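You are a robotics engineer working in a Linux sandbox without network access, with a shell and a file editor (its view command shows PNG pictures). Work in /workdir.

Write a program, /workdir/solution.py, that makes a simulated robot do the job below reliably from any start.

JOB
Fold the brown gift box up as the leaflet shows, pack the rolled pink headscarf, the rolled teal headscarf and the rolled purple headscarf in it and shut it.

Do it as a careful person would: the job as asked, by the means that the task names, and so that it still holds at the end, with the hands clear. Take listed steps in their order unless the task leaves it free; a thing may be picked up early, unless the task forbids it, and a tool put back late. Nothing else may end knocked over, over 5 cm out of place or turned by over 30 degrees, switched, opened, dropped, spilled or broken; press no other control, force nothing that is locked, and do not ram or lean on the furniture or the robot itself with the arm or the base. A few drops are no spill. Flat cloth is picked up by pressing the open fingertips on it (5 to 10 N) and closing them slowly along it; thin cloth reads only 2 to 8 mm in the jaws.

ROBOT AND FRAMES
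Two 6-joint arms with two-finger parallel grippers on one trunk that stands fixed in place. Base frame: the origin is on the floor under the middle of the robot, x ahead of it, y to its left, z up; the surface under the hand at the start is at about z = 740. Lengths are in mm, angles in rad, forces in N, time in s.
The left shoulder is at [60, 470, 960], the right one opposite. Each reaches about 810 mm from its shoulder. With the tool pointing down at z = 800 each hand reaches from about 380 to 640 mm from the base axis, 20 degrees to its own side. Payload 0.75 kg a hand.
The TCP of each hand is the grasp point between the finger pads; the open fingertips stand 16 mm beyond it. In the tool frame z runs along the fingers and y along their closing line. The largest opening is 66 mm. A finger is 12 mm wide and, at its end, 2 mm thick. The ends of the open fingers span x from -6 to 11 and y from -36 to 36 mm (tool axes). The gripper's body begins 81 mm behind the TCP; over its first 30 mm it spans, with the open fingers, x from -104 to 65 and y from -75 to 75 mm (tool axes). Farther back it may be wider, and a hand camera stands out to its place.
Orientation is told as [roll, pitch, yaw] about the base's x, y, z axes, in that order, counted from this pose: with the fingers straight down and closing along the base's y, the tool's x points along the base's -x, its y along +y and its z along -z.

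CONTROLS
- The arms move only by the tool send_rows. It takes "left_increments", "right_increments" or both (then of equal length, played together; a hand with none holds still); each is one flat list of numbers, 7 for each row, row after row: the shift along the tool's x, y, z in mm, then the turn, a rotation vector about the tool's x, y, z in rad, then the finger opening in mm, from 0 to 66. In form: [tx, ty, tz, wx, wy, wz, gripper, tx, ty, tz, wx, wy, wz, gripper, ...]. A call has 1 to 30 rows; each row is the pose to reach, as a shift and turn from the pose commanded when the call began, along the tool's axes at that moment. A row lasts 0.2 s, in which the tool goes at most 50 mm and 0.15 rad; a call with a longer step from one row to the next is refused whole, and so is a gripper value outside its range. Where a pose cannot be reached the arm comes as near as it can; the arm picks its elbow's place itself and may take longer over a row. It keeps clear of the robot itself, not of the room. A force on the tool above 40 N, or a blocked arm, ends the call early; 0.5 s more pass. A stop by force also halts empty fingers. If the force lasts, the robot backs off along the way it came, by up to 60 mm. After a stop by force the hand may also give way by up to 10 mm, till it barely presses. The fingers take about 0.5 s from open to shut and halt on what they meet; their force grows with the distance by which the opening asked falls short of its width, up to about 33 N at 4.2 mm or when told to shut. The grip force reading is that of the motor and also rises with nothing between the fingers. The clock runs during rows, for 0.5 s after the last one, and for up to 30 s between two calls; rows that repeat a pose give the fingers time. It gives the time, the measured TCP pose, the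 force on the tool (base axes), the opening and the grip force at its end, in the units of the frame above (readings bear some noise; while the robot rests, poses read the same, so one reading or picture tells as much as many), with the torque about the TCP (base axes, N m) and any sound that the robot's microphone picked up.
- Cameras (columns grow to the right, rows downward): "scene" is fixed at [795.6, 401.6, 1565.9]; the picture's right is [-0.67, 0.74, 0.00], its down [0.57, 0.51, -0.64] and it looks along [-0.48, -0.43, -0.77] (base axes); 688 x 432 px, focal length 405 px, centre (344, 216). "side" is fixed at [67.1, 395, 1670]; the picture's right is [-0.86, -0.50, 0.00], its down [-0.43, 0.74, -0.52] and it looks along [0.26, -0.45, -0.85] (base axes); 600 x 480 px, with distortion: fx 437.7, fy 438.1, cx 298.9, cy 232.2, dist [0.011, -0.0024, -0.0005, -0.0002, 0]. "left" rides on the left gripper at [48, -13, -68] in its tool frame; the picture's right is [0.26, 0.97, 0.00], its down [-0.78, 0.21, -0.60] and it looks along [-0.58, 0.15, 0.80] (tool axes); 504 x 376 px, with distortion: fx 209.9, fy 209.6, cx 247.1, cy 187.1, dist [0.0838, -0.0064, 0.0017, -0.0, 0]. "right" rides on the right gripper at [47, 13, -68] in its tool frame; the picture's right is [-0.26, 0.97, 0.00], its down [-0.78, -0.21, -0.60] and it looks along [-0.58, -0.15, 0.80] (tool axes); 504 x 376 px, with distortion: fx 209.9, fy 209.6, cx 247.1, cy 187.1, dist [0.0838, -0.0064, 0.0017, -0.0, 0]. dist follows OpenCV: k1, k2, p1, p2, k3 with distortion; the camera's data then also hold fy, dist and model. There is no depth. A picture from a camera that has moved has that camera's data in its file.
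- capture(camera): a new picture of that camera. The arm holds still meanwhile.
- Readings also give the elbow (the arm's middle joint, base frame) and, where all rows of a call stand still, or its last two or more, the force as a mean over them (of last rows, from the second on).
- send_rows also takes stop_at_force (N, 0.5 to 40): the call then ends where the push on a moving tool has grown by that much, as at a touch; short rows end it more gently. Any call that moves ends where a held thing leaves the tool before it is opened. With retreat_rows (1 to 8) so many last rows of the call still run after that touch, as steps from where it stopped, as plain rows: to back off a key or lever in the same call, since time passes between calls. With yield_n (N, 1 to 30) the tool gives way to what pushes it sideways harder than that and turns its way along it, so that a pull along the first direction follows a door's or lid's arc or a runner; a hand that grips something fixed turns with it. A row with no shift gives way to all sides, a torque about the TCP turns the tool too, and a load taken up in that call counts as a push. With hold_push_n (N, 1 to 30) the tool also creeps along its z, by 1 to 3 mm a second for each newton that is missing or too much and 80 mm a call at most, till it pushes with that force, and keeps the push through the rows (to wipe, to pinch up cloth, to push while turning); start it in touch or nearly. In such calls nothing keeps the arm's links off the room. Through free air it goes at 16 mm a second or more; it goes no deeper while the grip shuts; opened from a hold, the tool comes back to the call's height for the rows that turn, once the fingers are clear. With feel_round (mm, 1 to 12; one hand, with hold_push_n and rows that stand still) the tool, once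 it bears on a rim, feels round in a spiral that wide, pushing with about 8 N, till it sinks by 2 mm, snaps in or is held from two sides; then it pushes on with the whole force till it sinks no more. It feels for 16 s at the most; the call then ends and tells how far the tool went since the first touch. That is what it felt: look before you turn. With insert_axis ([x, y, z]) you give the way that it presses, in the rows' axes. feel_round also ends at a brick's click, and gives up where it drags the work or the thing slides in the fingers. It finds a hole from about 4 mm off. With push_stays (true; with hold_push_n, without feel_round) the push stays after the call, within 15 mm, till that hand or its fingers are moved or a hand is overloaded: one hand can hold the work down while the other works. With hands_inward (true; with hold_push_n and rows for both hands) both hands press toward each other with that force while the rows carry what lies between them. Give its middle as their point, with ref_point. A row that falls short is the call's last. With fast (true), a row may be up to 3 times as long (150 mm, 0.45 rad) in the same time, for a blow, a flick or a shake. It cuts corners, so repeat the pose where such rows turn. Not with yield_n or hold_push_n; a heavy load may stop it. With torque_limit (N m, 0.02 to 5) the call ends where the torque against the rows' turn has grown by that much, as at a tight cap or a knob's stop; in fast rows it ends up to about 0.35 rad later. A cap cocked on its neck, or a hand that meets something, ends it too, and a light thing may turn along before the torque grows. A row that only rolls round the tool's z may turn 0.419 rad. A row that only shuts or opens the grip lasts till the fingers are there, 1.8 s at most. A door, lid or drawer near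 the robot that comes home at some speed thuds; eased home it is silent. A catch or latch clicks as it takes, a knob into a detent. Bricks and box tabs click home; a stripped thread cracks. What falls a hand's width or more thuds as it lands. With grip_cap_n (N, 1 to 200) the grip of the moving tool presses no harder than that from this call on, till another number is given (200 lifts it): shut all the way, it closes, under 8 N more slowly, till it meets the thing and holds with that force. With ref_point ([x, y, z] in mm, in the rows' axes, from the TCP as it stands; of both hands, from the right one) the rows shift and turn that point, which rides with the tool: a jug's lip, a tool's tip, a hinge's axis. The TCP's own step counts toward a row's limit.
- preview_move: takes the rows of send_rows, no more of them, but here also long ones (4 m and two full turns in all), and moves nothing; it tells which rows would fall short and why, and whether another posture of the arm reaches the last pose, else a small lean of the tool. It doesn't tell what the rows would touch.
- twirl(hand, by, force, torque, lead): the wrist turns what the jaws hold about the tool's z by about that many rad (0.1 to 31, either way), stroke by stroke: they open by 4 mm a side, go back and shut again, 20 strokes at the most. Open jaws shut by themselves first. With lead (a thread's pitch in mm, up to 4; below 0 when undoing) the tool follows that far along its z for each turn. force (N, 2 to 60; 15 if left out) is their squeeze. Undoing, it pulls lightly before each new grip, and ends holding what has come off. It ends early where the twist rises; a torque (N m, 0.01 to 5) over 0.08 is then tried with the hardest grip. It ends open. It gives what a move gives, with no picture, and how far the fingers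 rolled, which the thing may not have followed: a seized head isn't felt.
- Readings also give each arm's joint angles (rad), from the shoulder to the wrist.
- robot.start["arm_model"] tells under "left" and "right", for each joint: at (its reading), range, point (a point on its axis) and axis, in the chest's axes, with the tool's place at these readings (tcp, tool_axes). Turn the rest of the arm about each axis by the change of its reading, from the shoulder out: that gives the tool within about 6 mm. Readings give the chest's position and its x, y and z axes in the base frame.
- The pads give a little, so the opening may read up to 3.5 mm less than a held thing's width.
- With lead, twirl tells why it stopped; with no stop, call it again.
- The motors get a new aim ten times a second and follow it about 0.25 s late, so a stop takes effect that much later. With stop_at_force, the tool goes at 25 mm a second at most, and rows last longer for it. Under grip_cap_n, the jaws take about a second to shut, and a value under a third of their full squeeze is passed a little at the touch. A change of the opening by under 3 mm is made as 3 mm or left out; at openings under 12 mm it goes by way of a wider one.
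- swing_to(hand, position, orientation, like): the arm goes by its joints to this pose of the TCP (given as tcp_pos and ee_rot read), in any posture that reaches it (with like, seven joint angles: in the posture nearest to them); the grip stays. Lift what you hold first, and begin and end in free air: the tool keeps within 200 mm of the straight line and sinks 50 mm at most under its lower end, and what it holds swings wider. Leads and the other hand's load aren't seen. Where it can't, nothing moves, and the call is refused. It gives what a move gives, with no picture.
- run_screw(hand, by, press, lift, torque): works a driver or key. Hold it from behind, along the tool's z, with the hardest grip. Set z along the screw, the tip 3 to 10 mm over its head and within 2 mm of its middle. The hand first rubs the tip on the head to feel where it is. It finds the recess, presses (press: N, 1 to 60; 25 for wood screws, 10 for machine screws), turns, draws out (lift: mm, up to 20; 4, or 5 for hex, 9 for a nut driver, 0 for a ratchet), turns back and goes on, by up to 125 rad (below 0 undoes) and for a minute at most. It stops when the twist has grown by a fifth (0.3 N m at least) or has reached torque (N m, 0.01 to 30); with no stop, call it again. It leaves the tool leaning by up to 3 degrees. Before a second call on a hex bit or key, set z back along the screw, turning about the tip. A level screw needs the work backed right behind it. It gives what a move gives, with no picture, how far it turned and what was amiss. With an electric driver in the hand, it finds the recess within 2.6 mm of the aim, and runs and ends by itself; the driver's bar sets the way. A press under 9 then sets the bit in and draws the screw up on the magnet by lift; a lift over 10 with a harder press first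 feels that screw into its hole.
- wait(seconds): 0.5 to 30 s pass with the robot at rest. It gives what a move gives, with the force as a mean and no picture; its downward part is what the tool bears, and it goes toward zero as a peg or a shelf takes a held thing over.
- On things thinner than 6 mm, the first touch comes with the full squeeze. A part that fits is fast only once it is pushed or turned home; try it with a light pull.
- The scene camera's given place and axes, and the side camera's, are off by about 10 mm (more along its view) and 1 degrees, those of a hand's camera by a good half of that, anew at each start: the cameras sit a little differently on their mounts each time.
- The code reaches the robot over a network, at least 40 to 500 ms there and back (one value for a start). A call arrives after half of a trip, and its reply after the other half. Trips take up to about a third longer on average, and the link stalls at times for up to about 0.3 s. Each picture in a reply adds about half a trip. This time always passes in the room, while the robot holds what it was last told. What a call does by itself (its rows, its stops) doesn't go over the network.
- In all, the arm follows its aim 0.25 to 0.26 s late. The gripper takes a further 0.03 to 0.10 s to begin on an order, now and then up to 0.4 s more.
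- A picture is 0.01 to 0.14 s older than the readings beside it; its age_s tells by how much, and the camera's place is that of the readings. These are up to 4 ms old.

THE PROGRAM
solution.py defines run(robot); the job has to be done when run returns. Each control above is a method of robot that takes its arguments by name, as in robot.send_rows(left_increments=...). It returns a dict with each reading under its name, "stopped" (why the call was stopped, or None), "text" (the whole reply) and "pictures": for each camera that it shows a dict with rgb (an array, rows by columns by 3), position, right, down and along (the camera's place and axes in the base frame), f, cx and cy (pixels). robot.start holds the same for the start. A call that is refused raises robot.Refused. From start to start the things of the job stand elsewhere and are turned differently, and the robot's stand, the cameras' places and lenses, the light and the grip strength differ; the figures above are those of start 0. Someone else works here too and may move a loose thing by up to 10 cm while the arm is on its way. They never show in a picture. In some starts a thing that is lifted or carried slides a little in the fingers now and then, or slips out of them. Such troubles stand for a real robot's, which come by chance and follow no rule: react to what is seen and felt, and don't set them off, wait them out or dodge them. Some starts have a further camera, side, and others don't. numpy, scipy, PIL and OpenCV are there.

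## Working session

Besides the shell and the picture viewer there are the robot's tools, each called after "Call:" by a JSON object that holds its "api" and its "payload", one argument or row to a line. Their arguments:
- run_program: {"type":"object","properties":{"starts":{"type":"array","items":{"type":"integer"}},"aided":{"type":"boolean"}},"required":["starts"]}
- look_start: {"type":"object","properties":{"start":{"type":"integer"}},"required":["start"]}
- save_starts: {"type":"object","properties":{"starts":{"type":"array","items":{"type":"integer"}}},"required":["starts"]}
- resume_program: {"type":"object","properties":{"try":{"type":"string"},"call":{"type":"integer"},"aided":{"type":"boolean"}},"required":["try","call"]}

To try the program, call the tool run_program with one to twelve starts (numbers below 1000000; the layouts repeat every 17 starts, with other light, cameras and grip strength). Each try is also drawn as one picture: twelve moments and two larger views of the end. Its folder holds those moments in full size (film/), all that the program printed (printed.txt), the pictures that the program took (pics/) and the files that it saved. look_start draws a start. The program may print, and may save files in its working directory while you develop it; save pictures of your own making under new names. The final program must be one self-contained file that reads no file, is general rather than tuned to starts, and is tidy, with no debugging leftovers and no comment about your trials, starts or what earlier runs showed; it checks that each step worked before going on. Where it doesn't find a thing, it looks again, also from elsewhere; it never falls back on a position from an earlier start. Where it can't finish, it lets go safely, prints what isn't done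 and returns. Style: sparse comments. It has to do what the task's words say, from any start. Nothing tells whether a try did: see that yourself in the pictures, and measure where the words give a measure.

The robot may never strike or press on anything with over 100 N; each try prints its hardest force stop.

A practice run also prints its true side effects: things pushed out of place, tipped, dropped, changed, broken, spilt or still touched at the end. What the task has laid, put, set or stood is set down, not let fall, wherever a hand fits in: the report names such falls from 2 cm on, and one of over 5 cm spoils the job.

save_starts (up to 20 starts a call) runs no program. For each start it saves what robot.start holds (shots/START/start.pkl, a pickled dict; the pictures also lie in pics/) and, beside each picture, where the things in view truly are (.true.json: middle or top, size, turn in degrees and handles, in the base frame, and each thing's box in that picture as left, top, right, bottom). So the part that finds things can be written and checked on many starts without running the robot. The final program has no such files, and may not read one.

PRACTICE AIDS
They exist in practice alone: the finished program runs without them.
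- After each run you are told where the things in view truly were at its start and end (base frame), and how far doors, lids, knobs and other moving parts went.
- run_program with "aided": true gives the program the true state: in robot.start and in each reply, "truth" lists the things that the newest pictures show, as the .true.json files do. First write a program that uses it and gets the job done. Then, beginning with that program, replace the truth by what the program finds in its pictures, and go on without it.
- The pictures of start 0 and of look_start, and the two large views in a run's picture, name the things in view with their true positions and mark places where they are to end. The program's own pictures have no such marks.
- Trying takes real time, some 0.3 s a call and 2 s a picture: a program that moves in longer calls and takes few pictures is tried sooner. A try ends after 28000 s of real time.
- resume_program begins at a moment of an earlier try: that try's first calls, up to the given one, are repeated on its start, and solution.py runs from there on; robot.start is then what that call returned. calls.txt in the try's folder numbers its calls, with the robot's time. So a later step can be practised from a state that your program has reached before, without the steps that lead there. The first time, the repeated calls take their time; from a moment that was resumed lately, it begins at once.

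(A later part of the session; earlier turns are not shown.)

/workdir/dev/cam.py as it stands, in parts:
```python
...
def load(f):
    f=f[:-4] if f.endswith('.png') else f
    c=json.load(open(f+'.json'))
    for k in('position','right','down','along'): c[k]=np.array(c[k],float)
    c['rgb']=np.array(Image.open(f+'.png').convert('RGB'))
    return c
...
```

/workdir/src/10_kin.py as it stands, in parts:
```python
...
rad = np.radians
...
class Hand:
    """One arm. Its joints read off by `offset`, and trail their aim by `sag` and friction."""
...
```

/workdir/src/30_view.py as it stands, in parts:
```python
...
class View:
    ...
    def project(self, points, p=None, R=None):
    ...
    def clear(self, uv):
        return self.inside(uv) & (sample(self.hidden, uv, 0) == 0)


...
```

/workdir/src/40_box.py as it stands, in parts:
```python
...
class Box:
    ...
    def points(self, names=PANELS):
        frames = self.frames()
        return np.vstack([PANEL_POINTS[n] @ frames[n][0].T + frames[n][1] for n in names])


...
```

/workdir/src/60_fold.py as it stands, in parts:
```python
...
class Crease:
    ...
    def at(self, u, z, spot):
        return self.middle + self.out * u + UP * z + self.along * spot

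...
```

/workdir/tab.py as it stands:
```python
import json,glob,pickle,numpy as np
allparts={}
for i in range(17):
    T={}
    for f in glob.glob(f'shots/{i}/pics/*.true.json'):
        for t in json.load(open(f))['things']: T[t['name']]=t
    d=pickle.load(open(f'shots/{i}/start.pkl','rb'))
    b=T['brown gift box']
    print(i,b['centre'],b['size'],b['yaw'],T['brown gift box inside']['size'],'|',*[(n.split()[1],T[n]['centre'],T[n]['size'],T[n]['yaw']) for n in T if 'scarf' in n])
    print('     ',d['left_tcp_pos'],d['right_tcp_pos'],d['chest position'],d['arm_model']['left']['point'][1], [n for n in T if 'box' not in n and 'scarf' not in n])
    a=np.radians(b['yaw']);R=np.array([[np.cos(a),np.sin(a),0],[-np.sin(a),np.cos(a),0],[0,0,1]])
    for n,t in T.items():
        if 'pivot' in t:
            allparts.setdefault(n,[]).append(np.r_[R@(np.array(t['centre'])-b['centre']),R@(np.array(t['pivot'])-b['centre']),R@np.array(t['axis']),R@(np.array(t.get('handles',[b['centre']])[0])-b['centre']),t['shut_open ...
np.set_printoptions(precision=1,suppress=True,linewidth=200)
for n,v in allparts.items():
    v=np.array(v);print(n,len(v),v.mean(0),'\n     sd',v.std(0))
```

```bash
cd /workdir && cat dev/dbg.py dev/dry.py dev/maps.py dev/exp.py dev/mont.py; python3 tab.py
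```

```text
import pickle
np.set_printoptions(precision=1, suppress=True, linewidth=170)
NAMES = {'left side': 'side-', 'right side': 'side+', 'left front ear': 'front ear-', 'right front ear': 'front ear+', 'left back ear': 'back ear-',
         'right back ear': 'back ear+', 'front wall': 'front', 'wall top': 'top', 'inner wall': 'inner', 'back wall': 'back', 'lid': 'lid', 'lid flap': 'flap',
         'left lid wing': 'wing-', 'right lid wing': 'wing+', '': 'base'}
def true_things(r):
    return {NAMES.get(t['name'].replace('brown gift box', '').strip(), t['name']): t for t in r.get('truth', [])}
def truth(rig, cams=('scene',), tag='', only=None):
    T = {}
    for c in cams:
        T |= true_things(rig.robot.capture(camera=c))
    b = T.get('base', {})
    print('  T', tag, b.get('centre'), b.get('yaw'), b.get('tilt'), {k: t['now'] for k, t in T.items() if abs(t.get('now', 0)) > .4 and (not only or k in only)})
    return T
def _trouble(self, reply):
    print('  TROUBLE', [l[:150] for l in reply['text'].split('\n') if not l.startswith(('left_', 'right_', 'time', 'chest', 'truth')) and 'joints allow' not in l])
Rig.trouble = _trouble
def save_state(rig, name, **more):
    pickle.dump(([h.__dict__ for h in rig.hands], more), open(name, 'wb'))
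def load_state(rig, name):
    hs, more = pickle.load(open(name, 'rb'))
    for h, d in zip(rig.hands, hs): h.__dict__.update(d)
    return more
def jmove(rig, h, q, g=None, **kw):
    n = int(np.ceil(max(abs(q - h.goal).max() / .1, 2)))
    return rig.play({h: [(h.goal + (q - h.goal) * (k + 1) / n, h.grip if g is None else g) for k in range(n)]}, **kw)
def lpath(h, p, R, g=None, v=30):
    p0, R0 = h.pose(h.goal); r = turn_of(R0.T @ R)
    n = int(np.ceil(max(np.linalg.norm(p - p0) / v, np.linalg.norm(r) / (v / 300), 1)))
    P = [(h.solve(p0 + (p - p0) * (k + 1) / n, R0 @ turn(r * (k + 1) / n)), h.grip if g is None else g) for k in range(n)]
    assert all(q is not None for q, _ in P), 'unreachable'
    return P
def dev_calibrate(rig):
    b = true_things(rig.robot.start)['base']; box = Box(*b['centre'][:2], rad(b['yaw'])); views = []
    for h in rig.hands:
        o = rig.other(h)
        jmove(rig, o, o.solve(vec(280, o.side * 420, 1000), aim((0, 0, -1), (-1, 0, 0))))
        for dy, yaw, tilt, z in ((60, -1.7, .1, 900), (0, -.6, .3, 880), (40, .4, -.1, 920), (-30, 1.4, .35, 870), (60, 2.2, .1, 900)):
            x = rot_z(h.side * -1.0 + yaw * h.side) @ vec(-1, 0, 0)
            R = aim(-UP + x * tilt + vec(0, -h.side * .25, 0), x)
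            look = R @ vec(-.3, 0, .95); p = box.at(0, 50 + h.side * dy, 0) + look * (z + 70 - TABLE) / look[2] - R @ h.eye
            q = h.solve(p, R)
            if q is None: print('no', h.name, yaw); continue
            jmove(rig, h, q, 66); views.append(rig.picture(h))
        fit_eye(h, [v for v in views if v.hand is h])
    box2, good, mis = calibrate(rig.hands, views, box)
    print('calib', mis, box2.x - box.x, box2.y - box.y, np.degrees(box2.yaw - box.yaw))
    for h in rig.hands: print(h.offset * 1e3, h.shift, h.sag * 1e3)
    return box2
def true_box(T):
    ang = {k: t['now'] for k, t in T.items() if 'now' in t}
    b = T['base']; return ang, b
def dev_locate(job, cams=('scene',)):
    T = {}
    for c in cams: T |= true_things(job.robot.capture(camera=c))
    job.box.angles.update({k: t['now'] for k, t in T.items() if 'now' in t})
    names = [k for k in T if k in PANELS and k != 'base' and PANELS[k][0] == 'base'] 
    def err(x):
        b = Box(*x, job.box.angles); e = []
        if 'base' in T: e += [b.x - T['base']['centre'][0], b.y - T['base']['centre'][1], np.degrees(b.yaw) - T['base']['yaw']]
        for k in T:
            if k in ('side+', 'side-', 'front', 'back'): e += list(b.at(*PANELS[k][1], 0)[:2] - T[k]['pivot'][:2])
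        return e + [(x[0] - job.box.x) * 1e-3, (x[1] - job.box.y) * 1e-3, x[2] - job.box.yaw]
    x = least_squares(err, [job.box.x, job.box.y, job.box.yaw]).x + job.gauge
    job.box.x, job.box.y, job.box.yaw = x
    return T
def _debug(job, tag, hand=None, crease=None, cams=None):
    s = tag
    if hand:
        p, R = hand.pose()
        if crease:
            tips = [touch_pose(p * 0, R, f, hand.width)[0] for f in (1, -1)]
            s += ' tips ' + str(np.array(sorted([((p - t - crease.middle) @ crease.out, (p - t)[2] - TABLE) for t in tips])).ravel())
        s += f' w{hand.width:.1f}/{hand.grip:.0f} g{hand.squeeze:.0f} F{hand.force}'
        o = job.other(hand)
        if o.holding is not None: s += f' d{o.drift()[:2]} H{o.force}'
    T = {}
    for c in cams or ((hand.name,) if hand else ('scene',)): T |= true_things(job.robot.capture(camera=c))
    b = T.get('base', {}); last = job.__dict__.setdefault('last', {})
    now = {k: t['now'] for k, t in T.items() if 'now' in t and abs(t['now'] - last.get(k, 0)) > .9}; last.update(now)
    print(s, b.get('centre'), b.get('yaw'), b.get('tilt') or '', now)
Mover.debug = _debug
def save_job(job, name='state.pkl'):
    save_state(job, name, box=vars(job.box), gauge=job.gauge, last=job.__dict__.get('last', {}), leaflet=job.leaflet and (*job.leaflet.foot[:2], np.arctan2(job.leaflet.R[1, 0], job.leaflet.R[0, 0])))
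def load_job(job, name):
    m = load_state(job, name); job.box = Box(**m['box']); job.gauge = m['gauge']; job.last = m['last']
    job.leaflet = m['leaflet'] and Leaflet(*m['leaflet'])
    for h in job.hands: h.holding = None
def dev_start(job):
    b = true_things(job.robot.start)['base']; job.box = dev_calibrate(job); job.gauge = np.zeros(3)
    mine = job.box.copy(); dev_locate(job); job.gauge = vec(mine.x - job.box.x, mine.y - job.box.y, mine.yaw - job.box.yaw); job.box = mine
    job.park(job.right, job.left)
_rate = Mover.rate

Mover.locate = lambda job: dev_locate(job, ('scene', 'right', 'left'))

class Counted:
    def __init__(s, robot, n): s.__dict__.update(r=robot, n=n, start=robot.start, Refused=robot.Refused)
    def __getattr__(s, name):
        def call(**k): s.n += 1; return getattr(s.r, name)(**k)
        return call
def _pack(o):
    if isinstance(o, dict): return {k: _pack(v) for k, v in o.items()}
    if isinstance(o, (list, tuple)): return type(o)(_pack(v) for v in o)
    if type(o).__name__ in globals() and hasattr(o, '__dict__'): return {'__class__': type(o).__name__, 'd': _pack(o.__dict__)}
    return o
def _unpack(o):
    if isinstance(o, dict) and '__class__' in o:
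        x = object.__new__(globals()[o['__class__']]); x.__dict__.update(_unpack(o['d'])); return x
    if isinstance(o, dict): return {k: _unpack(v) for k, v in o.items()}
    if isinstance(o, (list, tuple)): return type(o)(_unpack(v) for v in o)
    return o
def mark(job, name):
    job.robot.wait(seconds=.5)
    d = {k: v for k, v in job.__dict__.items() if k not in ('robot', 'left', 'right', 'views')}
    if not DRY: pickle.dump((job.robot.n, _pack(d)), open(name + '.pkl', 'wb'))
    print('MARK', name, job.robot.n)
DRY = False
def begin(robot, name=None, cls=None):
    job = (cls or Folder)(Counted(robot, 0))
    if name and name.endswith('cal.pkl'): load_job(job, '/workdir/runs/' + name); job.robot.n = 25
    elif name:
        job.robot.n, d = pickle.load(open('/workdir/runs/' + name, 'rb')); job.__dict__.update(_unpack(d)); job.left, job.right = job.hands; [h.read(robot.start) for h in job.hands if not DRY]; [setattr(h, 'squeeze', 0) for h in job.hands]
    return job

_note = Rig.note
def _lognote(self, reply):
    _note(self, reply)
    if not DRY:
        with open('log.txt', 'a') as f:
            f.write(f"{getattr(self.robot, 'n', 0)} t{reply['time']:.0f} " + ' | '.join(f"{h.name[0]} tip{h.tip()} m{self.miss(h):.1f} F{h.force} w{h.width:.1f} g{h.squeeze:.0f} q5={h.q[4]:.2f}" for h in self.hands) + f" {reply['stopped'] or ''}\n")
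    return reply
Rig.note = _lognote
import sys, pickle, runpy, numpy as np
S = runpy.run_path('/workdir/solution.py'); G = S['run'].__globals__
class Fake:
    class Refused(Exception): pass
    def __init__(s): s.start = pickle.load(open('/workdir/shots/4/start.pkl','rb')); s.r = dict(s.start, stopped=None, text='', truth=[])
    def __getattr__(s, n): return lambda **k: s.r
def note(self, reply):
    for h in self.hands: h.q = h.aimed + h.sag - G["BAND"] * h.way - h.load; h.width = h.grip; h.force = np.zeros(3)
    return reply
G['Rig'].note = note
def press(self, hand, force): return force
G['Mover'].press = press
G['truth'] = G['dev_locate'] = lambda *a, **k: {}
G['DRY'] = True
G['save_state'] = lambda *a, **k: None
F = G['Folder']
def poke(self, hand, name, top, *a, o=F.poke, **k):
    o(self, hand, name, top, *a, **k); self.box.angles[name] = .53 * top - 3
F.poke = poke
for n, f in (('sweep', lambda t: .53 * t - 3), ('ear', lambda t: .53 * t - 3)):
    def w(self, name, top, o=getattr(F, n), f=f): r = o(self, name, top); self.box.angles[name] = f(top); return r
    setattr(F, n, w)
if 'Closer' in G:
    def hoist(self, R, o=G['Closer'].hoist): o(self, R); self.box.angles['back'] = 24
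    G['Closer'].hoist = hoist
S['run'](Fake())
import os; os.environ['OMP_NUM_THREADS']='1'; os.environ['OPENBLAS_NUM_THREADS']='1'
import sys, pickle, time, numpy as np, multiprocessing as mp
sys.path.insert(0,'/workdir'); from solution import *
class R: start = pickle.load(open('/workdir/shots/4/start.pkl','rb'))
job = Closer(R)
A={}; ST=[]
def st(label, f, **after):
    ST.append((label, f, dict(A))); A.update(after)
st('side+', lambda: job.plan_sweep('side+',155), **{'side+':86})
st('side-', lambda: job.plan_sweep('side-',155), **{'side-':86})
for e in ('front ear+','back ear+','front ear-','back ear-'): st(e, lambda e=e: job.plan_ear(e,158), **{e:83})
st('top', lambda: job.plan_sweep('top',108), top=60)
st('roll', lambda: job.plan_roll(), front=90, top=85, inner=95)
st('wing+', lambda: job.plan_sweep('wing+',176), **{'wing+':90})
st('wing-', lambda: job.plan_sweep('wing-',176), **{'wing-':90})
st('flap', lambda: job.plan_sweep('flap',98), flap=48)
st('back', lambda: job.plan_back(), back=37)
st('close', lambda: job.plan_close())
def ev(a):
    i,x,y,yaw=a; job.box=Box(x,y,rad(yaw),ST[i][2]); t=time.time()
    try: r=ST[i][1](); return r[0], r[1].hand.name[0], time.time()-t
    except Failed: return -9,'-',time.time()-t
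if __name__=='__main__':
    XS=(320,350,380,410); YS=(-120,-60,0,60,120); yaw=float(sys.argv[1])
    with mp.Pool() as P:
        for i,(l,_,_) in enumerate(ST):
            r=P.map(ev,[(i,x,y,yaw) for x in XS for y in YS])
            print(f'{l:11}', ' | '.join(' '.join(f'{s:2.0f}{h}' for s,h,_ in r[k*5:k*5+5]) for k in range(4)), f'{np.mean([t for *_,t in r]):.1f}s')
def run(robot):
    job = begin(robot, '041_start4/back.pkl', Closer); job.heard = ''
    if DRY: job.box.angles.update(back=37)
    job.close()
    job.park(job.right, job.left); job.locate(); job.debug('end')
import sys,glob
from PIL import Image,ImageDraw
# mont.py cols scale files...
c=int(sys.argv[1]);s=float(sys.argv[2]);fs=sys.argv[3:]
ims=[Image.open(f).convert('RGB') for f in fs]
w=int(max(i.size[0] for i in ims)*s);h=int(max(i.size[1] for i in ims)*s)
M=Image.new('RGB',(w*c,h*((len(ims)+c-1)//c)))
for j,(im,f) in enumerate(zip(ims,fs)):
    im=im.resize((int(im.size[0]*s),int(im.size[1]*s)),Image.LANCZOS)
    ImageDraw.Draw(im).text((3,3),f.split('/')[-1][:-4],fill=(255,255,0))
    M.paste(im,((j%c)*w,(j//c)*h))
M.save('/tmp/m.png')
0 [334.0, -100.0, 741.0] [193.0, 143.0, 3.0] -28.0 [166.0, 106.0] | ('pink', [261.0, 216.0, 752.0], [42.0, 100.0, 25.0], -75.0) ('teal', [259.0, -351.0, 752.0], [42.0, 100.0, 25.0], -34.0) ('purple', [251.0, -489.0, 752.0], [42.0, 100.0, 25.0], -32.0)
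      [283.6, -45.9, 940.2] [345.8, -420.3, 1010.0] [0.0, -0.0, 959.9] [60.0, 470.0, 0.0] []
1 [429.0, -18.0, 741.0] [193.0, 143.0, 3.0] 26.0 [166.0, 106.0] | ('pink', [577.0, 264.0, 752.0], [42.0, 100.0, 25.0], -117.0) ('teal', [471.0, -277.0, 752.0], [42.0, 100.0, 25.0], -117.0) ('purple', [470.0, -380.0, 752.0], [42.0, 100.0, 25.0], -72.0)
      [344.0, 80.4, 1023.3] [347.0, -231.9, 1010.7] [0.1, 0.0, 960.0] [60.0, 470.0, 0.0] []
2 [367.0, -38.0, 741.0] [193.0, 143.0, 3.0] 21.0 [166.0, 106.0] | ('pink', [448.0, 391.0, 752.0], [42.0, 100.0, 25.0], 31.0) ('teal', [455.0, -275.0, 752.0], [42.0, 100.0, 25.0], -55.0) ('purple', [302.0, -424.0, 752.0], [42.0, 100.0, 25.0], 71.0)
      [344.4, 78.6, 1020.9] [345.2, -235.7, 1068.0] [-0.2, 0.1, 960.0] [60.0, 470.0, 0.0] []
3 [420.0, -2.0, 741.0] [193.0, 143.0, 3.0] -22.0 [166.0, 106.0] | ('pink', [492.0, 395.0, 752.0], [42.0, 100.0, 25.0], -177.0) ('teal', [320.0, -252.0, 752.0], [42.0, 100.0, 25.0], -74.0) ('purple', [427.0, -358.0, 752.0], [42.0, 100.0, 25.0], -20.0)
      [276.0, 87.4, 1069.2] [305.6, -178.2, 1061.5] [-0.0, -0.2, 960.1] [60.0, 470.0, 0.0] []
4 [401.0, -42.0, 741.0] [193.0, 143.0, 3.0] 0.0 [166.0, 106.0] | ('pink', [529.0, 325.0, 752.0], [42.0, 100.0, 25.0], 117.0) ('teal', [333.0, -296.0, 752.0], [42.0, 100.0, 25.0], -114.0) ('purple', [509.0, -291.0, 752.0], [42.0, 100.0, 25.0], -111.0)
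      [279.4, 76.0, 1058.4] [345.6, -235.2, 1067.9] [-0.1, -0.1, 960.2] [60.0, 470.0, 0.0] []
5 [417.0, 102.0, 741.0] [193.0, 143.0, 3.0] -23.0 [166.0, 106.0] | ('pink', [274.0, 485.0, 752.0], [42.0, 100.0, 25.0], -68.0) ('teal', [419.0, -175.0, 752.0], [42.0, 100.0, 25.0], -46.0) ('purple', [298.0, -226.0, 752.0], [42.0, 100.0, 25.0], -46.0)
      [414.0, 294.2, 973.7] [338.9, -96.8, 993.3] [-0.1, -0.2, 959.8] [60.0, 470.0, 0.0] []
6 [347.0, -21.0, 741.0] [193.0, 143.0, 3.0] 36.0 [166.0, 106.0] | ('pink', [308.0, 334.0, 752.0], [42.0, 100.0, 25.0], -133.0) ('teal', [433.0, -248.0, 752.0], [42.0, 100.0, 25.0], -76.0) ('purple', [351.0, -356.0, 752.0], [42.0, 100.0, 25.0], -145.0)
      [285.6, 45.5, 1044.9] [380.6, -246.4, 972.8] [-0.0, -0.0, 960.1] [60.0, 470.0, 0.0] []
7 [351.0, 27.0, 741.0] [193.0, 143.0, 3.0] -31.0 [166.0, 106.0] | ('pink', [354.0, 343.0, 752.0], [42.0, 100.0, 25.0], -96.0) ('teal', [464.0, -186.0, 752.0], [42.0, 100.0, 25.0], 139.0) ('purple', [253.0, -278.0, 752.0], [42.0, 100.0, 25.0], 71.0)
      [383.1, 164.1, 974.9] [377.7, -176.3, 983.1] [-0.0, -0.0, 959.7] [60.0, 470.0, 0.0] []
8 [288.0, -111.0, 741.0] [193.0, 143.0, 3.0] -29.0 [166.0, 106.0] | ('pink', [334.0, 419.0, 752.0], [42.0, 100.0, 25.0], 166.0) ('teal', [235.0, -334.0, 752.0], [42.0, 100.0, 25.0], 39.0) ('purple', [270.0, -491.0, 752.0], [42.0, 100.0, 25.0], 50.0)
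      [352.8, 15.3, 1003.5] [367.5, -344.3, 990.9] [0.0, 0.0, 959.9] [60.0, 470.0, 0.0] []
9 [306.0, -66.0, 741.0] [193.0, 143.0, 3.0] -7.0 [166.0, 106.0] | ('pink', [235.0, 313.0, 752.0], [42.0, 100.0, 25.0], -174.0) ('teal', [362.0, -500.0, 752.0], [42.0, 100.0, 25.0], 115.0) ('purple', [225.0, -301.0, 752.0], [42.0, 100.0, 25.0], -6.0)
      [287.6, -17.1, 994.3] [385.6, -405.3, 1010.2] [0.0, -0.0, 960.0] [60.0, 470.0, 0.0] []
10 [331.0, 49.0, 741.0] [193.0, 143.0, 3.0] 14.0 [166.0, 106.0] | ('pink', [363.0, 502.0, 752.0], [42.0, 100.0, 25.0], 67.0) ('teal', [625.0, -135.0, 752.0], [42.0, 100.0, 25.0], 173.0) ('purple', [479.0, -248.0, 752.0], [42.0, 100.0, 25.0], 9.0)
      [364.4, 204.9, 1029.7] [336.1, -105.1, 1033.0] [0.0, -0.0, 959.8] [60.0, 470.0, 0.0] []
11 [353.0, -73.0, 741.0] [193.0, 143.0, 3.0] 16.0 [166.0, 106.0] | ('pink', [255.0, 379.0, 752.0], [42.0, 100.0, 25.0], -149.0) ('teal', [381.0, -370.0, 752.0], [42.0, 100.0, 25.0], -35.0) ('purple', [311.0, -492.0, 752.0], [42.0, 100.0, 25.0], -83.0)
      [288.7, 2.5, 1054.5] [302.9, -330.8, 1000.2] [0.1, -0.1, 960.0] [60.0, 470.0, 0.0] []
12 [310.0, 6.0, 741.0] [193.0, 143.0, 3.0] 4.0 [166.0, 106.0] | ('pink', [338.0, 391.0, 752.0], [42.0, 100.0, 25.0], 83.0) ('teal', [415.0, -241.0, 752.0], [42.0, 100.0, 25.0], -125.0) ('purple', [325.0, -401.0, 752.0], [42.0, 100.0, 25.0], 40.0)
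      [342.0, 87.2, 979.2] [353.9, -222.4, 1050.5] [0.1, 0.1, 960.0] [60.0, 470.0, 0.0] ['leaflet']
13 [267.0, -99.0, 741.0] [193.0, 143.0, 3.0] -49.0 [166.0, 106.0] | ('pink', [332.0, 211.0, 752.0], [42.0, 100.0, 25.0], -49.0) ('teal', [486.0, -410.0, 752.0], [42.0, 100.0, 25.0], 170.0) ('purple', [355.0, -387.0, 752.0], [42.0, 100.0, 25.0], -119.0)
      [288.1, -13.1, 984.8] [329.8, -433.2, 1052.1] [0.1, -0.1, 960.0] [60.0, 470.0, 0.0] []
14 [248.0, -14.0, 741.0] [193.0, 143.0, 3.0] -10.0 [166.0, 106.0] | ('pink', [344.0, 351.0, 752.0], [42.0, 100.0, 25.0], 117.0) ('teal', [341.0, -264.0, 752.0], [42.0, 100.0, 25.0], 95.0) ('purple', [259.0, -446.0, 752.0], [42.0, 100.0, 25.0], 130.0)
      [350.3, 42.0, 1002.7] [392.7, -307.9, 1015.6] [-0.1, 0.2, 960.1] [60.0, 470.0, 0.0] ['leaflet']
15 [388.0, -32.0, 741.0] [193.0, 143.0, 3.0] -6.0 [166.0, 106.0] | ('pink', [487.0, 393.0, 752.0], [42.0, 100.0, 25.0], -19.0) ('teal', [522.0, -273.0, 752.0], [42.0, 100.0, 25.0], -21.0) ('purple', [415.0, -414.0, 752.0], [42.0, 100.0, 25.0], -150.0)
      [347.3, 62.0, 1028.3] [406.7, -260.4, 970.7] [-0.0, 0.1, 960.0] [60.0, 470.0, 0.0] []
16 [422.0, -76.0, 741.0] [193.0, 143.0, 3.0] -13.0 [166.0, 106.0] | ('pink', [343.0, 285.0, 752.0], [42.0, 100.0, 25.0], 63.0) ('teal', [344.0, -321.0, 752.0], [42.0, 100.0, 25.0], 107.0) ('purple', [413.0, -450.0, 752.0], [42.0, 100.0, 25.0], -77.0)
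      [349.8, 50.3, 1012.6] [432.4, -401.9, 1072.0] [0.2, 0.1, 960.1] [60.0, 470.0, 0.0] []
brown gift box left side 14 [-120.6    0.2    0.   -96.2    0.2    0.     0.     1.     0.     0.     0.     0.    90.     0. ] 
     sd [0.4 0.8 0.  0.4 0.7 0.  0.  0.  0.  0.  0.  0.  0.  0. ]
brown gift box left back ear 16 [-120.1   95.3    0.  -121.    68.3    0.     1.    -0.     0.  -110.5  115.9    0.    90.     0. ] 
     sd [0.6 0.7 0.  0.5 0.8 0.  0.  0.  0.  0.6 0.7 0.  0.  0. ]
brown gift box back wall 17 [ 0.3 95.8  0.   0.2 71.7  0.   1.  -0.   0.   0.   0.   0.  90.   0. ] 
     sd [0.6 0.5 0.  0.5 0.5 0.  0.  0.  0.  0.  0.  0.  0.  0. ]
brown gift box left front ear 13 [-120.5  -97.2    0.  -121.3  -68.     0.    -1.     0.     0.  -110.9 -120.     0.    90.     0. ] 
     sd [0.7 0.8 0.  0.5 0.8 0.  0.  0.  0.  0.8 0.8 0.  0.  0. ]
brown gift box front wall 15 [ -0.  -95.6   0.   -0.  -71.7   0.   -1.    0.    0.    0.    0.    0.   90.    0. ] 
     sd [0.7 0.4 0.  0.5 0.5 0.  0.  0.  0.  0.  0.  0.  0.  0. ]
brown gift box wall top 14 [  -0.2 -123.1    0.    -0.2 -119.5    0.    -1.     0.     0.     0.     0.     0.    90.     0. ] 
     sd [0.5 0.3 0.  0.5 0.5 0.  0.  0.  0.  0.  0.  0.  0.  0. ]
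brown gift box inner wall 13 [  -0.  -150.     0.    -0.1 -126.3    0.    -1.     0.     0.    -0.2 -165.5    0.    90.     0. ] 
     sd [0.8 0.5 0.  0.7 0.4 0.  0.  0.  0.  0.9 0.5 0.  0.  0. ]
brown gift box left lid wing 15 [-109.6  189.5    0.   -91.7  186.6    0.     0.     1.     0.  -123.7  200.7    0.    90.     0. ] 
     sd [1.1 0.7 0.  1.  0.8 0.  0.  0.  0.  1.  0.9 0.  0.  0. ]
brown gift box lid 17 [  0.2 186.2   0.    0.4 119.7   0.    1.   -0.    0.    0.    0.    0.   90.    0. ] 
     sd [1.1 0.5 0.  0.7 0.5 0.  0.  0.  0.  0.  0.  0.  0.  0. ]
brown gift box right side 10 [120.8  -0.1   0.   96.6  -0.    0.   -0.   -1.    0.    0.    0.    0.   90.    0. ] 
     sd [0.2 0.7 0.  0.5 0.6 0.  0.  0.  0.  0.  0.  0.  0.  0. ]
brown gift box right back ear 13 [120.7  95.    0.  121.5  67.9   0.    1.   -0.    0.  116.5 115.6   0.   90.    0. ] 
     sd [0.6 0.8 0.  0.6 0.7 0.  0.  0.  0.  0.6 0.8 0.  0.  0. ]
brown gift box lid flap 9 [ -0.2 272.5   0.   -0.1 252.7   0.    1.    0.    0.   -0.3 284.8   0.   90.    0. ] 
     sd [1.1 0.3 0.  1.1 0.5 0.  0.  0.  0.  1.2 0.4 0.  0.  0. ]
brown gift box right lid wing 10 [110.2 189.3   0.   92.3 186.3   0.   -0.   -1.    0.  124.2 200.2   0.   90.    0. ] 
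     sd [0.9 0.7 0.  0.8 0.6 0.  0.  0.  0.  1.1 0.9 0.  0.  0. ]
brown gift box right front ear 9 [ 120.6  -97.4    0.   121.3  -68.3    0.    -1.     0.     0.   116.1 -120.3    0.    90.     0. ] 
     sd [0.4 0.6 0.  0.3 0.6 0.  0.  0.  0.  0.4 0.4 0.  0.  0. ]
```

```bash
cd /workdir && ls shots/4 shots/4/pics && python3 dev/mont.py 3 0.75 shots/{0,4,9,12,13,14}/pics/*scene.png
```

```text
shots/4:
pics
start.pkl

shots/4/pics:
000_left.json
000_left.png
000_left.true.json
000_right.json
000_right.png
000_right.true.json
000_scene.json
000_scene.png
000_scene.true.json
000_side.json
000_side.png
000_side.true.json
```

View /tmp/m.png

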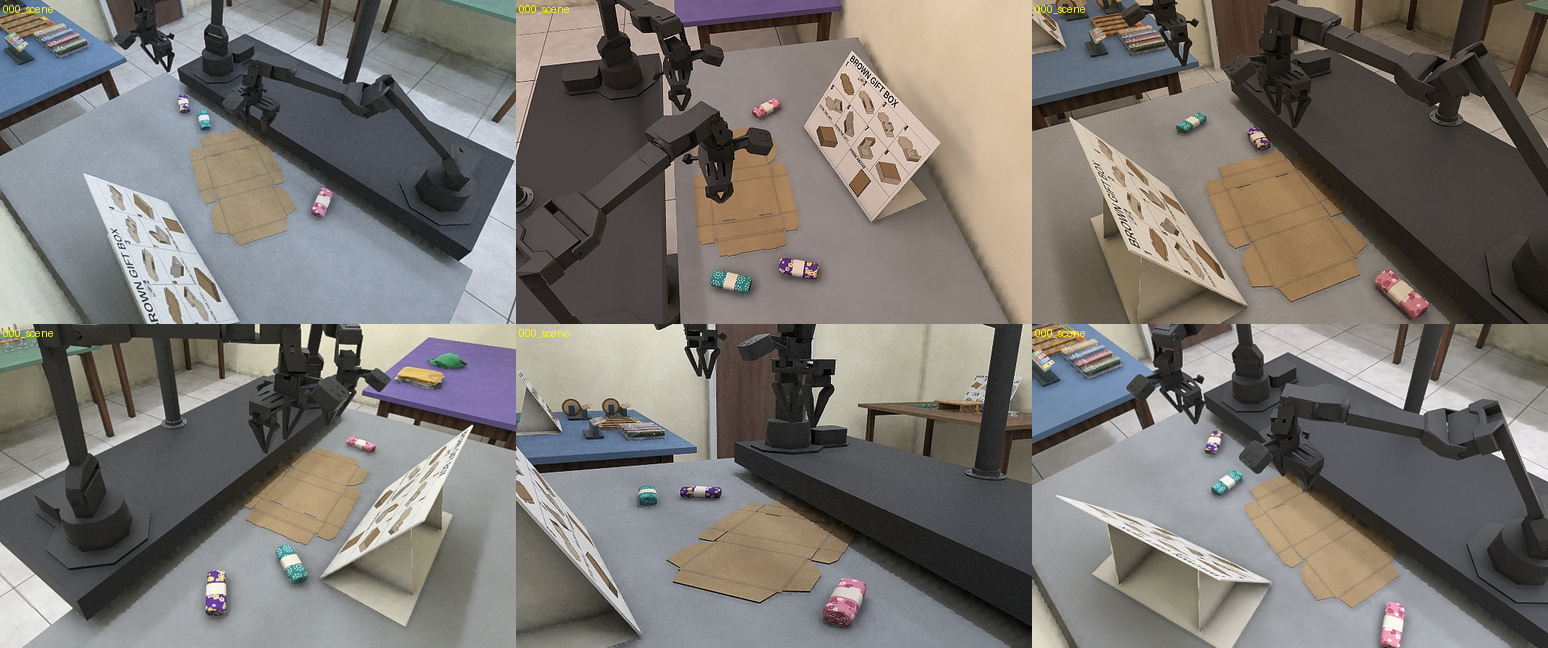

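```bash
cd /workdir && python3 dev/mont.py 6 0.5 shots/{0,4,9,12,13,14}/pics/*left.png shots/{0,4,9,12,13,14}/pics/*right.png shots/{0,4,9,12,13,14}/pics/*side.png; python3 -c "
import pickle
for s in (0,13):
    d=pickle.load(open(f'shots/{s}/start.pkl','rb')); print(d.keys()); print({k:{a:(b if a!='rgb' else b.shape) for a,b in v.items()} for k,v in d['pictures'].items() if k in ('scene',)})
"; cat shots/14/pics/000_scene.true.json | head -c 1500
```

```text
dict_keys(['stopped', 'text', 'time', 'left_tcp_pos', 'left_ee_rot', 'left_force', 'left_ft_torque', 'left_width', 'left_grip_force', 'left_joint angles', 'left_elbow', 'right_tcp_pos', 'right_ee_rot', 'right_force', 'right_ft_torque', 'right_width', 'right_grip_force', 'right_joint angles', 'right_elbow', 'chest position', 'chest axes', 'pictures', 'arm_model'])
{'scene': {'position': array([ 795.6,  401.6, 1565.9]), 'right': array([-0.6703,  0.7421,  0.    ]), 'down': array([ 0.569 ,  0.5139, -0.642 ]), 'along': array([-0.4764, -0.4303, -0.7667]), 'f': 404.8, 'cx': 344.0, 'cy': 216.0, 'age_s': 0.084, 'rgb': (432, 688, 3)}}
dict_keys(['stopped', 'text', 'time', 'left_tcp_pos', 'left_ee_rot', 'left_force', 'left_ft_torque', 'left_width', 'left_grip_force', 'left_joint angles', 'left_elbow', 'right_tcp_pos', 'right_ee_rot', 'right_force', 'right_ft_torque', 'right_width', 'right_grip_force', 'right_joint angles', 'right_elbow', 'chest position', 'chest axes', 'pictures', 'arm_model'])
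{'scene': {'position': array([ 685.5,  673. , 1081.2]), 'right': array([-0.8866,  0.4625,  0.    ]), 'down': array([ 0.123 ,  0.2358, -0.964 ]), 'along': array([-0.4458, -0.8547, -0.2659]), 'f': 593.5, 'cx': 344.0, 'cy': 216.0, 'age_s': 0.104, 'rgb': (432, 688, 3)}}
{"time_s": 0.0, "things": [{"name": "brown gift box", "centre": [248.0, -14.0, 741.0], "size": [193.0, 143.0, 3.0], "yaw": -10.0, "tilt": 0, "foot_top_z": [740.0, 743.0], "box": [310, 217, 422, 297]}, {"name": "rolled pink headscarf", "centre": [344.0, 351.0, 752.0], "size": [42.0, 100.0, 25.0], "yaw": 117.0, "tilt": 0, "foot_top_z": [740.0, 765.0], "box": [464, 370, 498, 432]}, {"name": "brown gift box inside", "top": [249.0, -12.0, 743.0], "size": [166.0, 106.0], "yaw": -10.0}, {"name": "rolled teal headscarf", "centre": [341.0, -264.0, 752.0], "size": [42.0, 100.0, 25.0], "yaw": 95.0, "tilt": 0, "foot_top_z": [740.0, 765.0], "box": [239, 194, 281, 229]}, {"name": "rolled purple headscarf", "centre": [259.0, -446.0, 752.0], "size": [42.0, 100.0, 25.0], "yaw": 130.0, "tilt": 0, "foot_top_z": [740.0, 765.0], "box": [230, 142, 255, 174]}, {"name": "brown gift box right back ear", "centre": [384.0, 58.0, 741.0], "handles": [[383.0, 79.0, 741.0]], "moves": "turns", "axis": [0.98, -0.18, 0.0], "pivot": [380.0, 32.0, 741.0], "now": 0.0, "shut_open": [90.0, 0.0], "box": [327, 297, 361, 326]}, {"name": "brown gift box right side", "centre": [367.0, -35.0, 741.0], "moves": "turns", "axis": [-0.18, -0.98, 0.0], "pivot": [343.0, -31.0, 741.0], "now": 0.0, "shut_open": [90.0, 0.0], "box": [292, 252, 346, 308]}, {"name": "brown gift box back wall", "centre": [265.0, 80.0, 741.0], "moves": "turns", "axis": [0.98, -0.18, 0.0], "pivot": [261.0, 56.0, 741.0], "now": -0.0, "shut_open": [90.0,
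```

View /tmp/m.png

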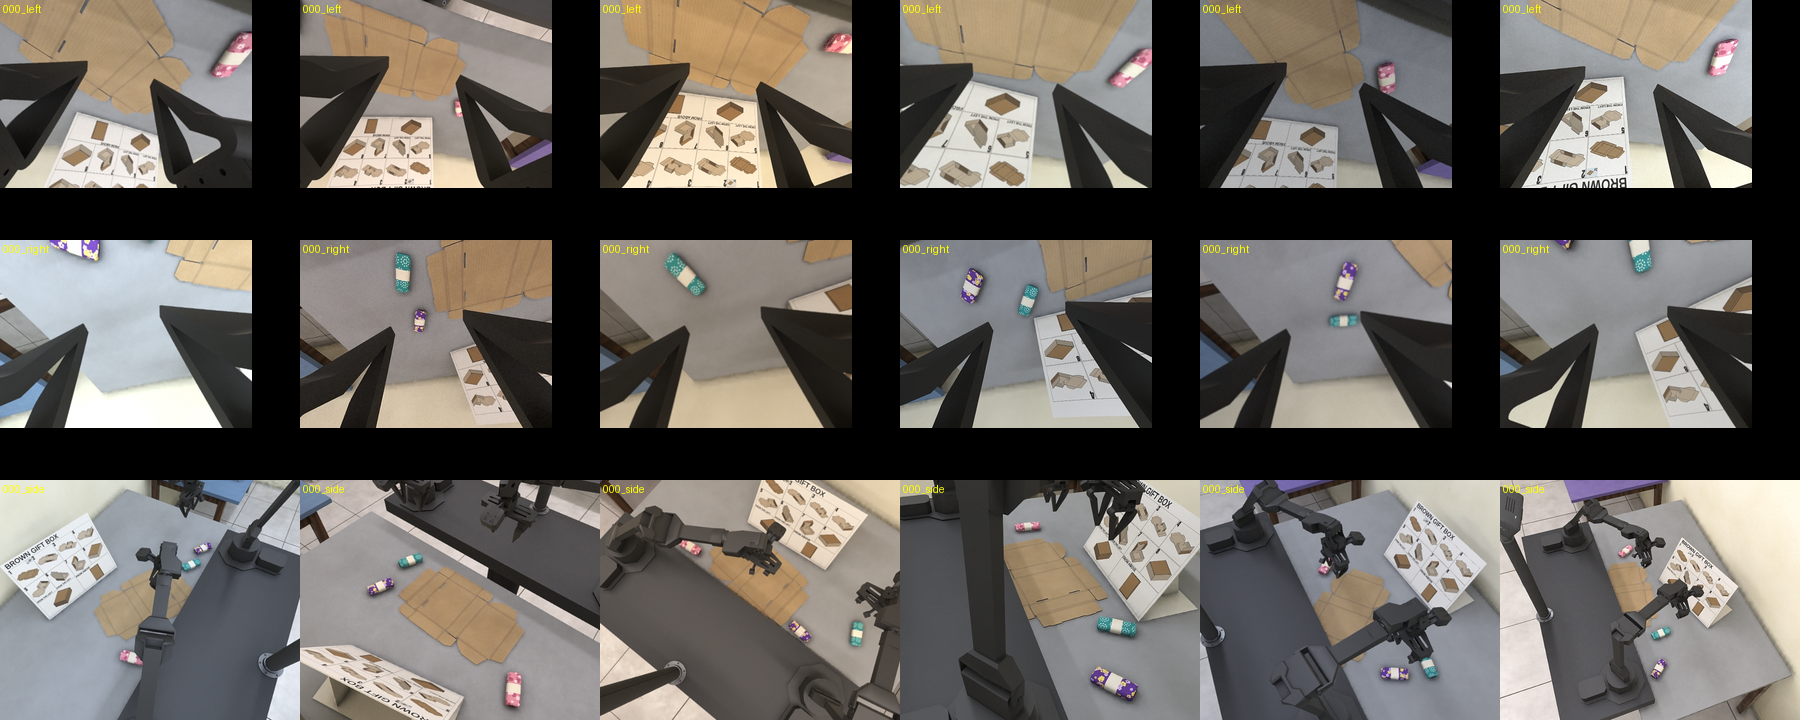

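```bash
cd /workdir && ls runs/041_start4/pics | grep -c png; ls runs/041_start4/pics/*.png | xargs -n1 basename | tr '\n' ' '; python3 dev/mont.py 4 0.8 $(ls runs/041_start4/pics/*left.png | tail -4) $(ls runs/028_start4/pics/*right.png | tail -4)
```

```text
54
555_scene.png 556_right.png 557_left.png 576_scene.png 577_right.png 578_left.png 584_right.png 593_left.png 595_scene.png 596_right.png 597_left.png 611_left.png 617_scene.png 618_right.png 619_left.png 626_right.png 636_left.png 638_scene.png 639_right.png 640_left.png 654_left.png 662_scene.png 663_right.png 664_left.png 669_right.png 678_left.png 680_scene.png 681_right.png 682_left.png 691_left.png 699_scene.png 700_right.png 701_left.png 707_right.png 715_left.png 719_scene.png 724_scene.png 725_right.png 726_left.png 734_scene.png 741_scene.png 742_right.png 743_left.png 744_scene.png 750_right.png 757_scene.png 759_scene.png 760_right.png 764_scene.png 765_right.png 772_scene.png 773_right.png 779_scene.png 780_right.png 
```

View /tmp/m.png

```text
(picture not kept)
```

Call:
{"api": "save_starts", "payload": {
  "starts": [17,18,19,20,21,22,23,24,25,26,27,28,29,30,31,32,33,34,35,36]
}}

```text
shots/17: start.pkl, pics/000_scene.true.json, pics/000_right.true.json, pics/000_left.true.json, pics/000_side.true.json
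shots/18: start.pkl, pics/000_scene.true.json, pics/000_right.true.json, pics/000_left.true.json, pics/000_side.true.json
shots/19: start.pkl, pics/000_scene.true.json, pics/000_right.true.json, pics/000_left.true.json, pics/000_side.true.json
shots/20: start.pkl, pics/000_scene.true.json, pics/000_right.true.json, pics/000_left.true.json, pics/000_side.true.json
shots/21: start.pkl, pics/000_scene.true.json, pics/000_right.true.json, pics/000_left.true.json, pics/000_side.true.json
shots/22: start.pkl, pics/000_scene.true.json, pics/000_right.true.json, pics/000_left.true.json, pics/000_side.true.json
shots/23: start.pkl, pics/000_scene.true.json, pics/000_right.true.json, pics/000_left.true.json, pics/000_side.true.json
shots/24: start.pkl, pics/000_scene.true.json, pics/000_right.true.json, pics/000_left.true.json, pics/000_side.true.json
shots/25: start.pkl, pics/000_scene.true.json, pics/000_right.true.json, pics/000_left.true.json, pics/000_side.true.json
shots/26: start.pkl, pics/000_scene.true.json, pics/000_right.true.json, pics/000_left.true.json, pics/000_side.true.json
shots/27: start.pkl, pics/000_scene.true.json, pics/000_right.true.json, pics/000_left.true.json, pics/000_side.true.json
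shots/28: start.pkl, pics/000_scene.true.json, pics/000_right.true.json, pics/000_left.true.json, pics/000_side.true.json
shots/29: start.pkl, pics/000_scene.true.json, pics/000_right.true.json, pics/000_left.true.json, pics/000_side.true.json
shots/30: start.pkl, pics/000_scene.true.json, pics/000_right.true.json, pics/000_left.true.json, pics/000_side.true.json
shots/31: start.pkl, pics/000_scene.true.json, pics/000_right.true.json, pics/000_left.true.json, pics/000_side.true.json
shots/32: start.pkl, pics/000_scene.true.json, pics/000_right.true.json, pics/000_left.true.json, pics/000_side.true.json
shots/33: start.pkl, pics/000_scene.true.json, pics/000_right.true.json, pics/000_left.true.json, pics/000_side.true.json
shots/34: start.pkl, pics/000_scene.true.json, pics/000_right.true.json, pics/000_left.true.json, pics/000_side.true.json
shots/35: start.pkl, pics/000_scene.true.json, pics/000_right.true.json, pics/000_left.true.json, pics/000_side.true.json
shots/36: start.pkl, pics/000_scene.true.json, pics/000_right.true.json, pics/000_left.true.json, pics/000_side.true.json
```

```bash
cd /workdir && cat > dev/data.py <<'EOF'
import os; os.environ['OMP_NUM_THREADS']='1'; os.environ['OPENBLAS_NUM_THREADS']='1'
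import sys, pickle, json, glob, time, numpy as np
sys.path.insert(0,'/workdir'); from solution import *
np.set_printoptions(precision=1, suppress=True, linewidth=170)
def shot(s):
    d = pickle.load(open(f'/workdir/shots/{s}/start.pkl','rb')); T = {}
    for f in glob.glob(f'/workdir/shots/{s}/pics/*.true.json'):
        for t in json.load(open(f))['things']: T[t['name']] = t
    hands = {n: Hand(n, d) for n in ('left','right')}
    views = {k: View(v, hands.get(k)) for k, v in d['pictures'].items()}
    return d, T, views
def starts(): return sorted(int(s) for s in os.listdir('/workdir/shots'))
EOF
cat > /tmp/a.py <<'EOF'
import sys; sys.path.insert(0,'/workdir/dev')
from data import *
np.set_printoptions(precision=2)
rows=[]
for s in starts():
    d,T,V=shot(s); b=T['brown gift box']; box=Box(*b['centre'][:2],rad(b['yaw']))
    for k,v in V.items():
        L=np.log(v.smooth+4); f=np.stack([L[...,0]-L[...,2], L[...,1]-(L[...,0]+L[...,2])/2, L.mean(2)],-1)
        P=box.at(np.array([(x,y,3) for x in range(-60,61,10) for y in range(-100,220,10)])); uv=v.project(P); ok=v.clear(uv)
        Q=np.array([(x,y,740) for x in range(290,480,10) for y in range(-520,520,10)],float); Q=Q[np.linalg.norm(Q[:,None]-box.points(),axis=2).min(1)>40]; uq=v.project(Q); okq=v.clear(uq)
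        if ok.sum()>50 and okq.sum()>50:
            g=lambda uv: f[uv[:,1].astype(int),uv[:,0].astype(int)]
            c,t=np.median(g(uv[ok]),0),np.median(g(uq[okq]),0); rows.append((s,k,*t,*(c-t),*np.median(abs(g(uq[okq])-t),0)))
for k in ('scene','side','left','right'):
    A=np.array([r[2:] for r in rows if r[1]==k]); print(k,len(A)); print(np.percentile(A,[0,10,50,90,100],axis=0))
print([s for s in starts() if 'side' not in shot(s)[2]])
EOF
python3 /tmp/a.py
```

```text
scene 37
[[-0.29 -0.03  4.91  0.43  0.05 -0.17  0.    0.    0.01]
 [-0.08 -0.03  4.95  0.43  0.05 -0.15  0.    0.    0.02]
 [ 0.01 -0.01  5.02  0.45  0.06 -0.11  0.01  0.    0.03]
 [ 0.1   0.    5.17  0.46  0.06 -0.08  0.01  0.    0.04]
 [ 0.12  0.03  5.26  0.47  0.06 -0.06  0.01  0.01  0.06]]
side 37
[[-0.15 -0.03  4.88  0.42  0.05 -0.18  0.    0.    0.02]
 [-0.04 -0.02  4.98  0.43  0.05 -0.14  0.    0.    0.02]
 [ 0.01 -0.01  5.05  0.45  0.06 -0.11  0.01  0.    0.03]
 [ 0.1   0.    5.14  0.46  0.06 -0.08  0.01  0.    0.04]
 [ 0.19  0.01  5.19  0.47  0.06 -0.03  0.01  0.    0.07]]
left 37
[[-0.12 -0.04  4.86  0.42  0.05 -0.2   0.    0.    0.01]
 [-0.08 -0.02  4.91  0.43  0.05 -0.17  0.    0.    0.01]
 [-0.   -0.01  5.09  0.45  0.06 -0.12  0.    0.    0.02]
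 [ 0.08  0.01  5.19  0.47  0.06 -0.06  0.01  0.    0.04]
 [ 0.16  0.02  5.29  0.47  0.06 -0.05  0.01  0.01  0.08]]
right 25
[[-0.1  -0.04  4.63  0.42  0.05 -0.2   0.    0.    0.02]
 [-0.06 -0.03  4.94  0.44  0.05 -0.13  0.    0.    0.02]
 [ 0.   -0.01  5.02  0.45  0.06 -0.09  0.01  0.    0.03]
 [ 0.07  0.    5.21  0.46  0.06 -0.05  0.01  0.    0.04]
 [ 0.13  0.02  5.28  0.47  0.06 -0.03  0.01  0.01  0.05]]
[]
```

```bash
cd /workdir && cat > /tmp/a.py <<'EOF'
import sys; sys.path.insert(0,'/workdir/dev')
from data import *
import cv2
H={}
for s in starts():
    d,T,V=shot(s)
    for k,v in V.items():
        L=np.log(v.smooth+4); f=np.stack([L[...,0]-L[...,2], L[...,1]-(L[...,0]+L[...,2])/2, L.mean(2)],-1)
        Q=np.array([(x,y,740) for x in range(290,480,10) for y in range(-520,520,10)],float); uq=v.project(Q); uq=uq[v.clear(uq)]
        a=f[uq[:,1].astype(int),uq[:,0].astype(int)]; t=np.median(a[abs(a[:,0]-np.percentile(a[:,0],20))<.08],0)
        for t_ in json.load(open(f'/workdir/shots/{s}/pics/000_{k}.true.json'))['things']:
            if 'headscarf' in t_['name']:
                l,tp,r,b=t_['box']; H.setdefault(t_['name'].split()[1],[]).append((f[max(tp,0):b,max(l,0):r]-t).reshape(-1,3))
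im=np.zeros((400,1200),np.uint8)
for i,(k,a) in enumerate(H.items()):
    a=np.vstack(a); h,_,_=np.histogram2d(a[:,1],a[:,0],bins=100,range=((-1.5,1.5),(-1.5,1.5))); h=np.log1p(h); h=cv2.resize((h/h.max()*255).astype(np.uint8),(400,400),interpolation=0)
    for g in np.arange(-1.5,1.6,.5): h[:,min(int((g+1.5)/3*400),399)]=90; h[min(int((g+1.5)/3*400),399)]=90
    cv2.putText(h,k,(5,20),0,.6,255); im[:,i*400:i*400+400]=h
cv2.imwrite('/tmp/m.png',im)
EOF
python3 /tmp/a.py
```

```text
Traceback (most recent call last):
  File "/tmp/a.py", line 13, in <module>
    l,tp,r,b=t_['box']; H.setdefault(t_['name'].split()[1],[]).append((f[max(tp,0):b,max(l,0):r]-t).reshape(-1,3))
             ~~^^^^^^^
KeyError: 'box'
```

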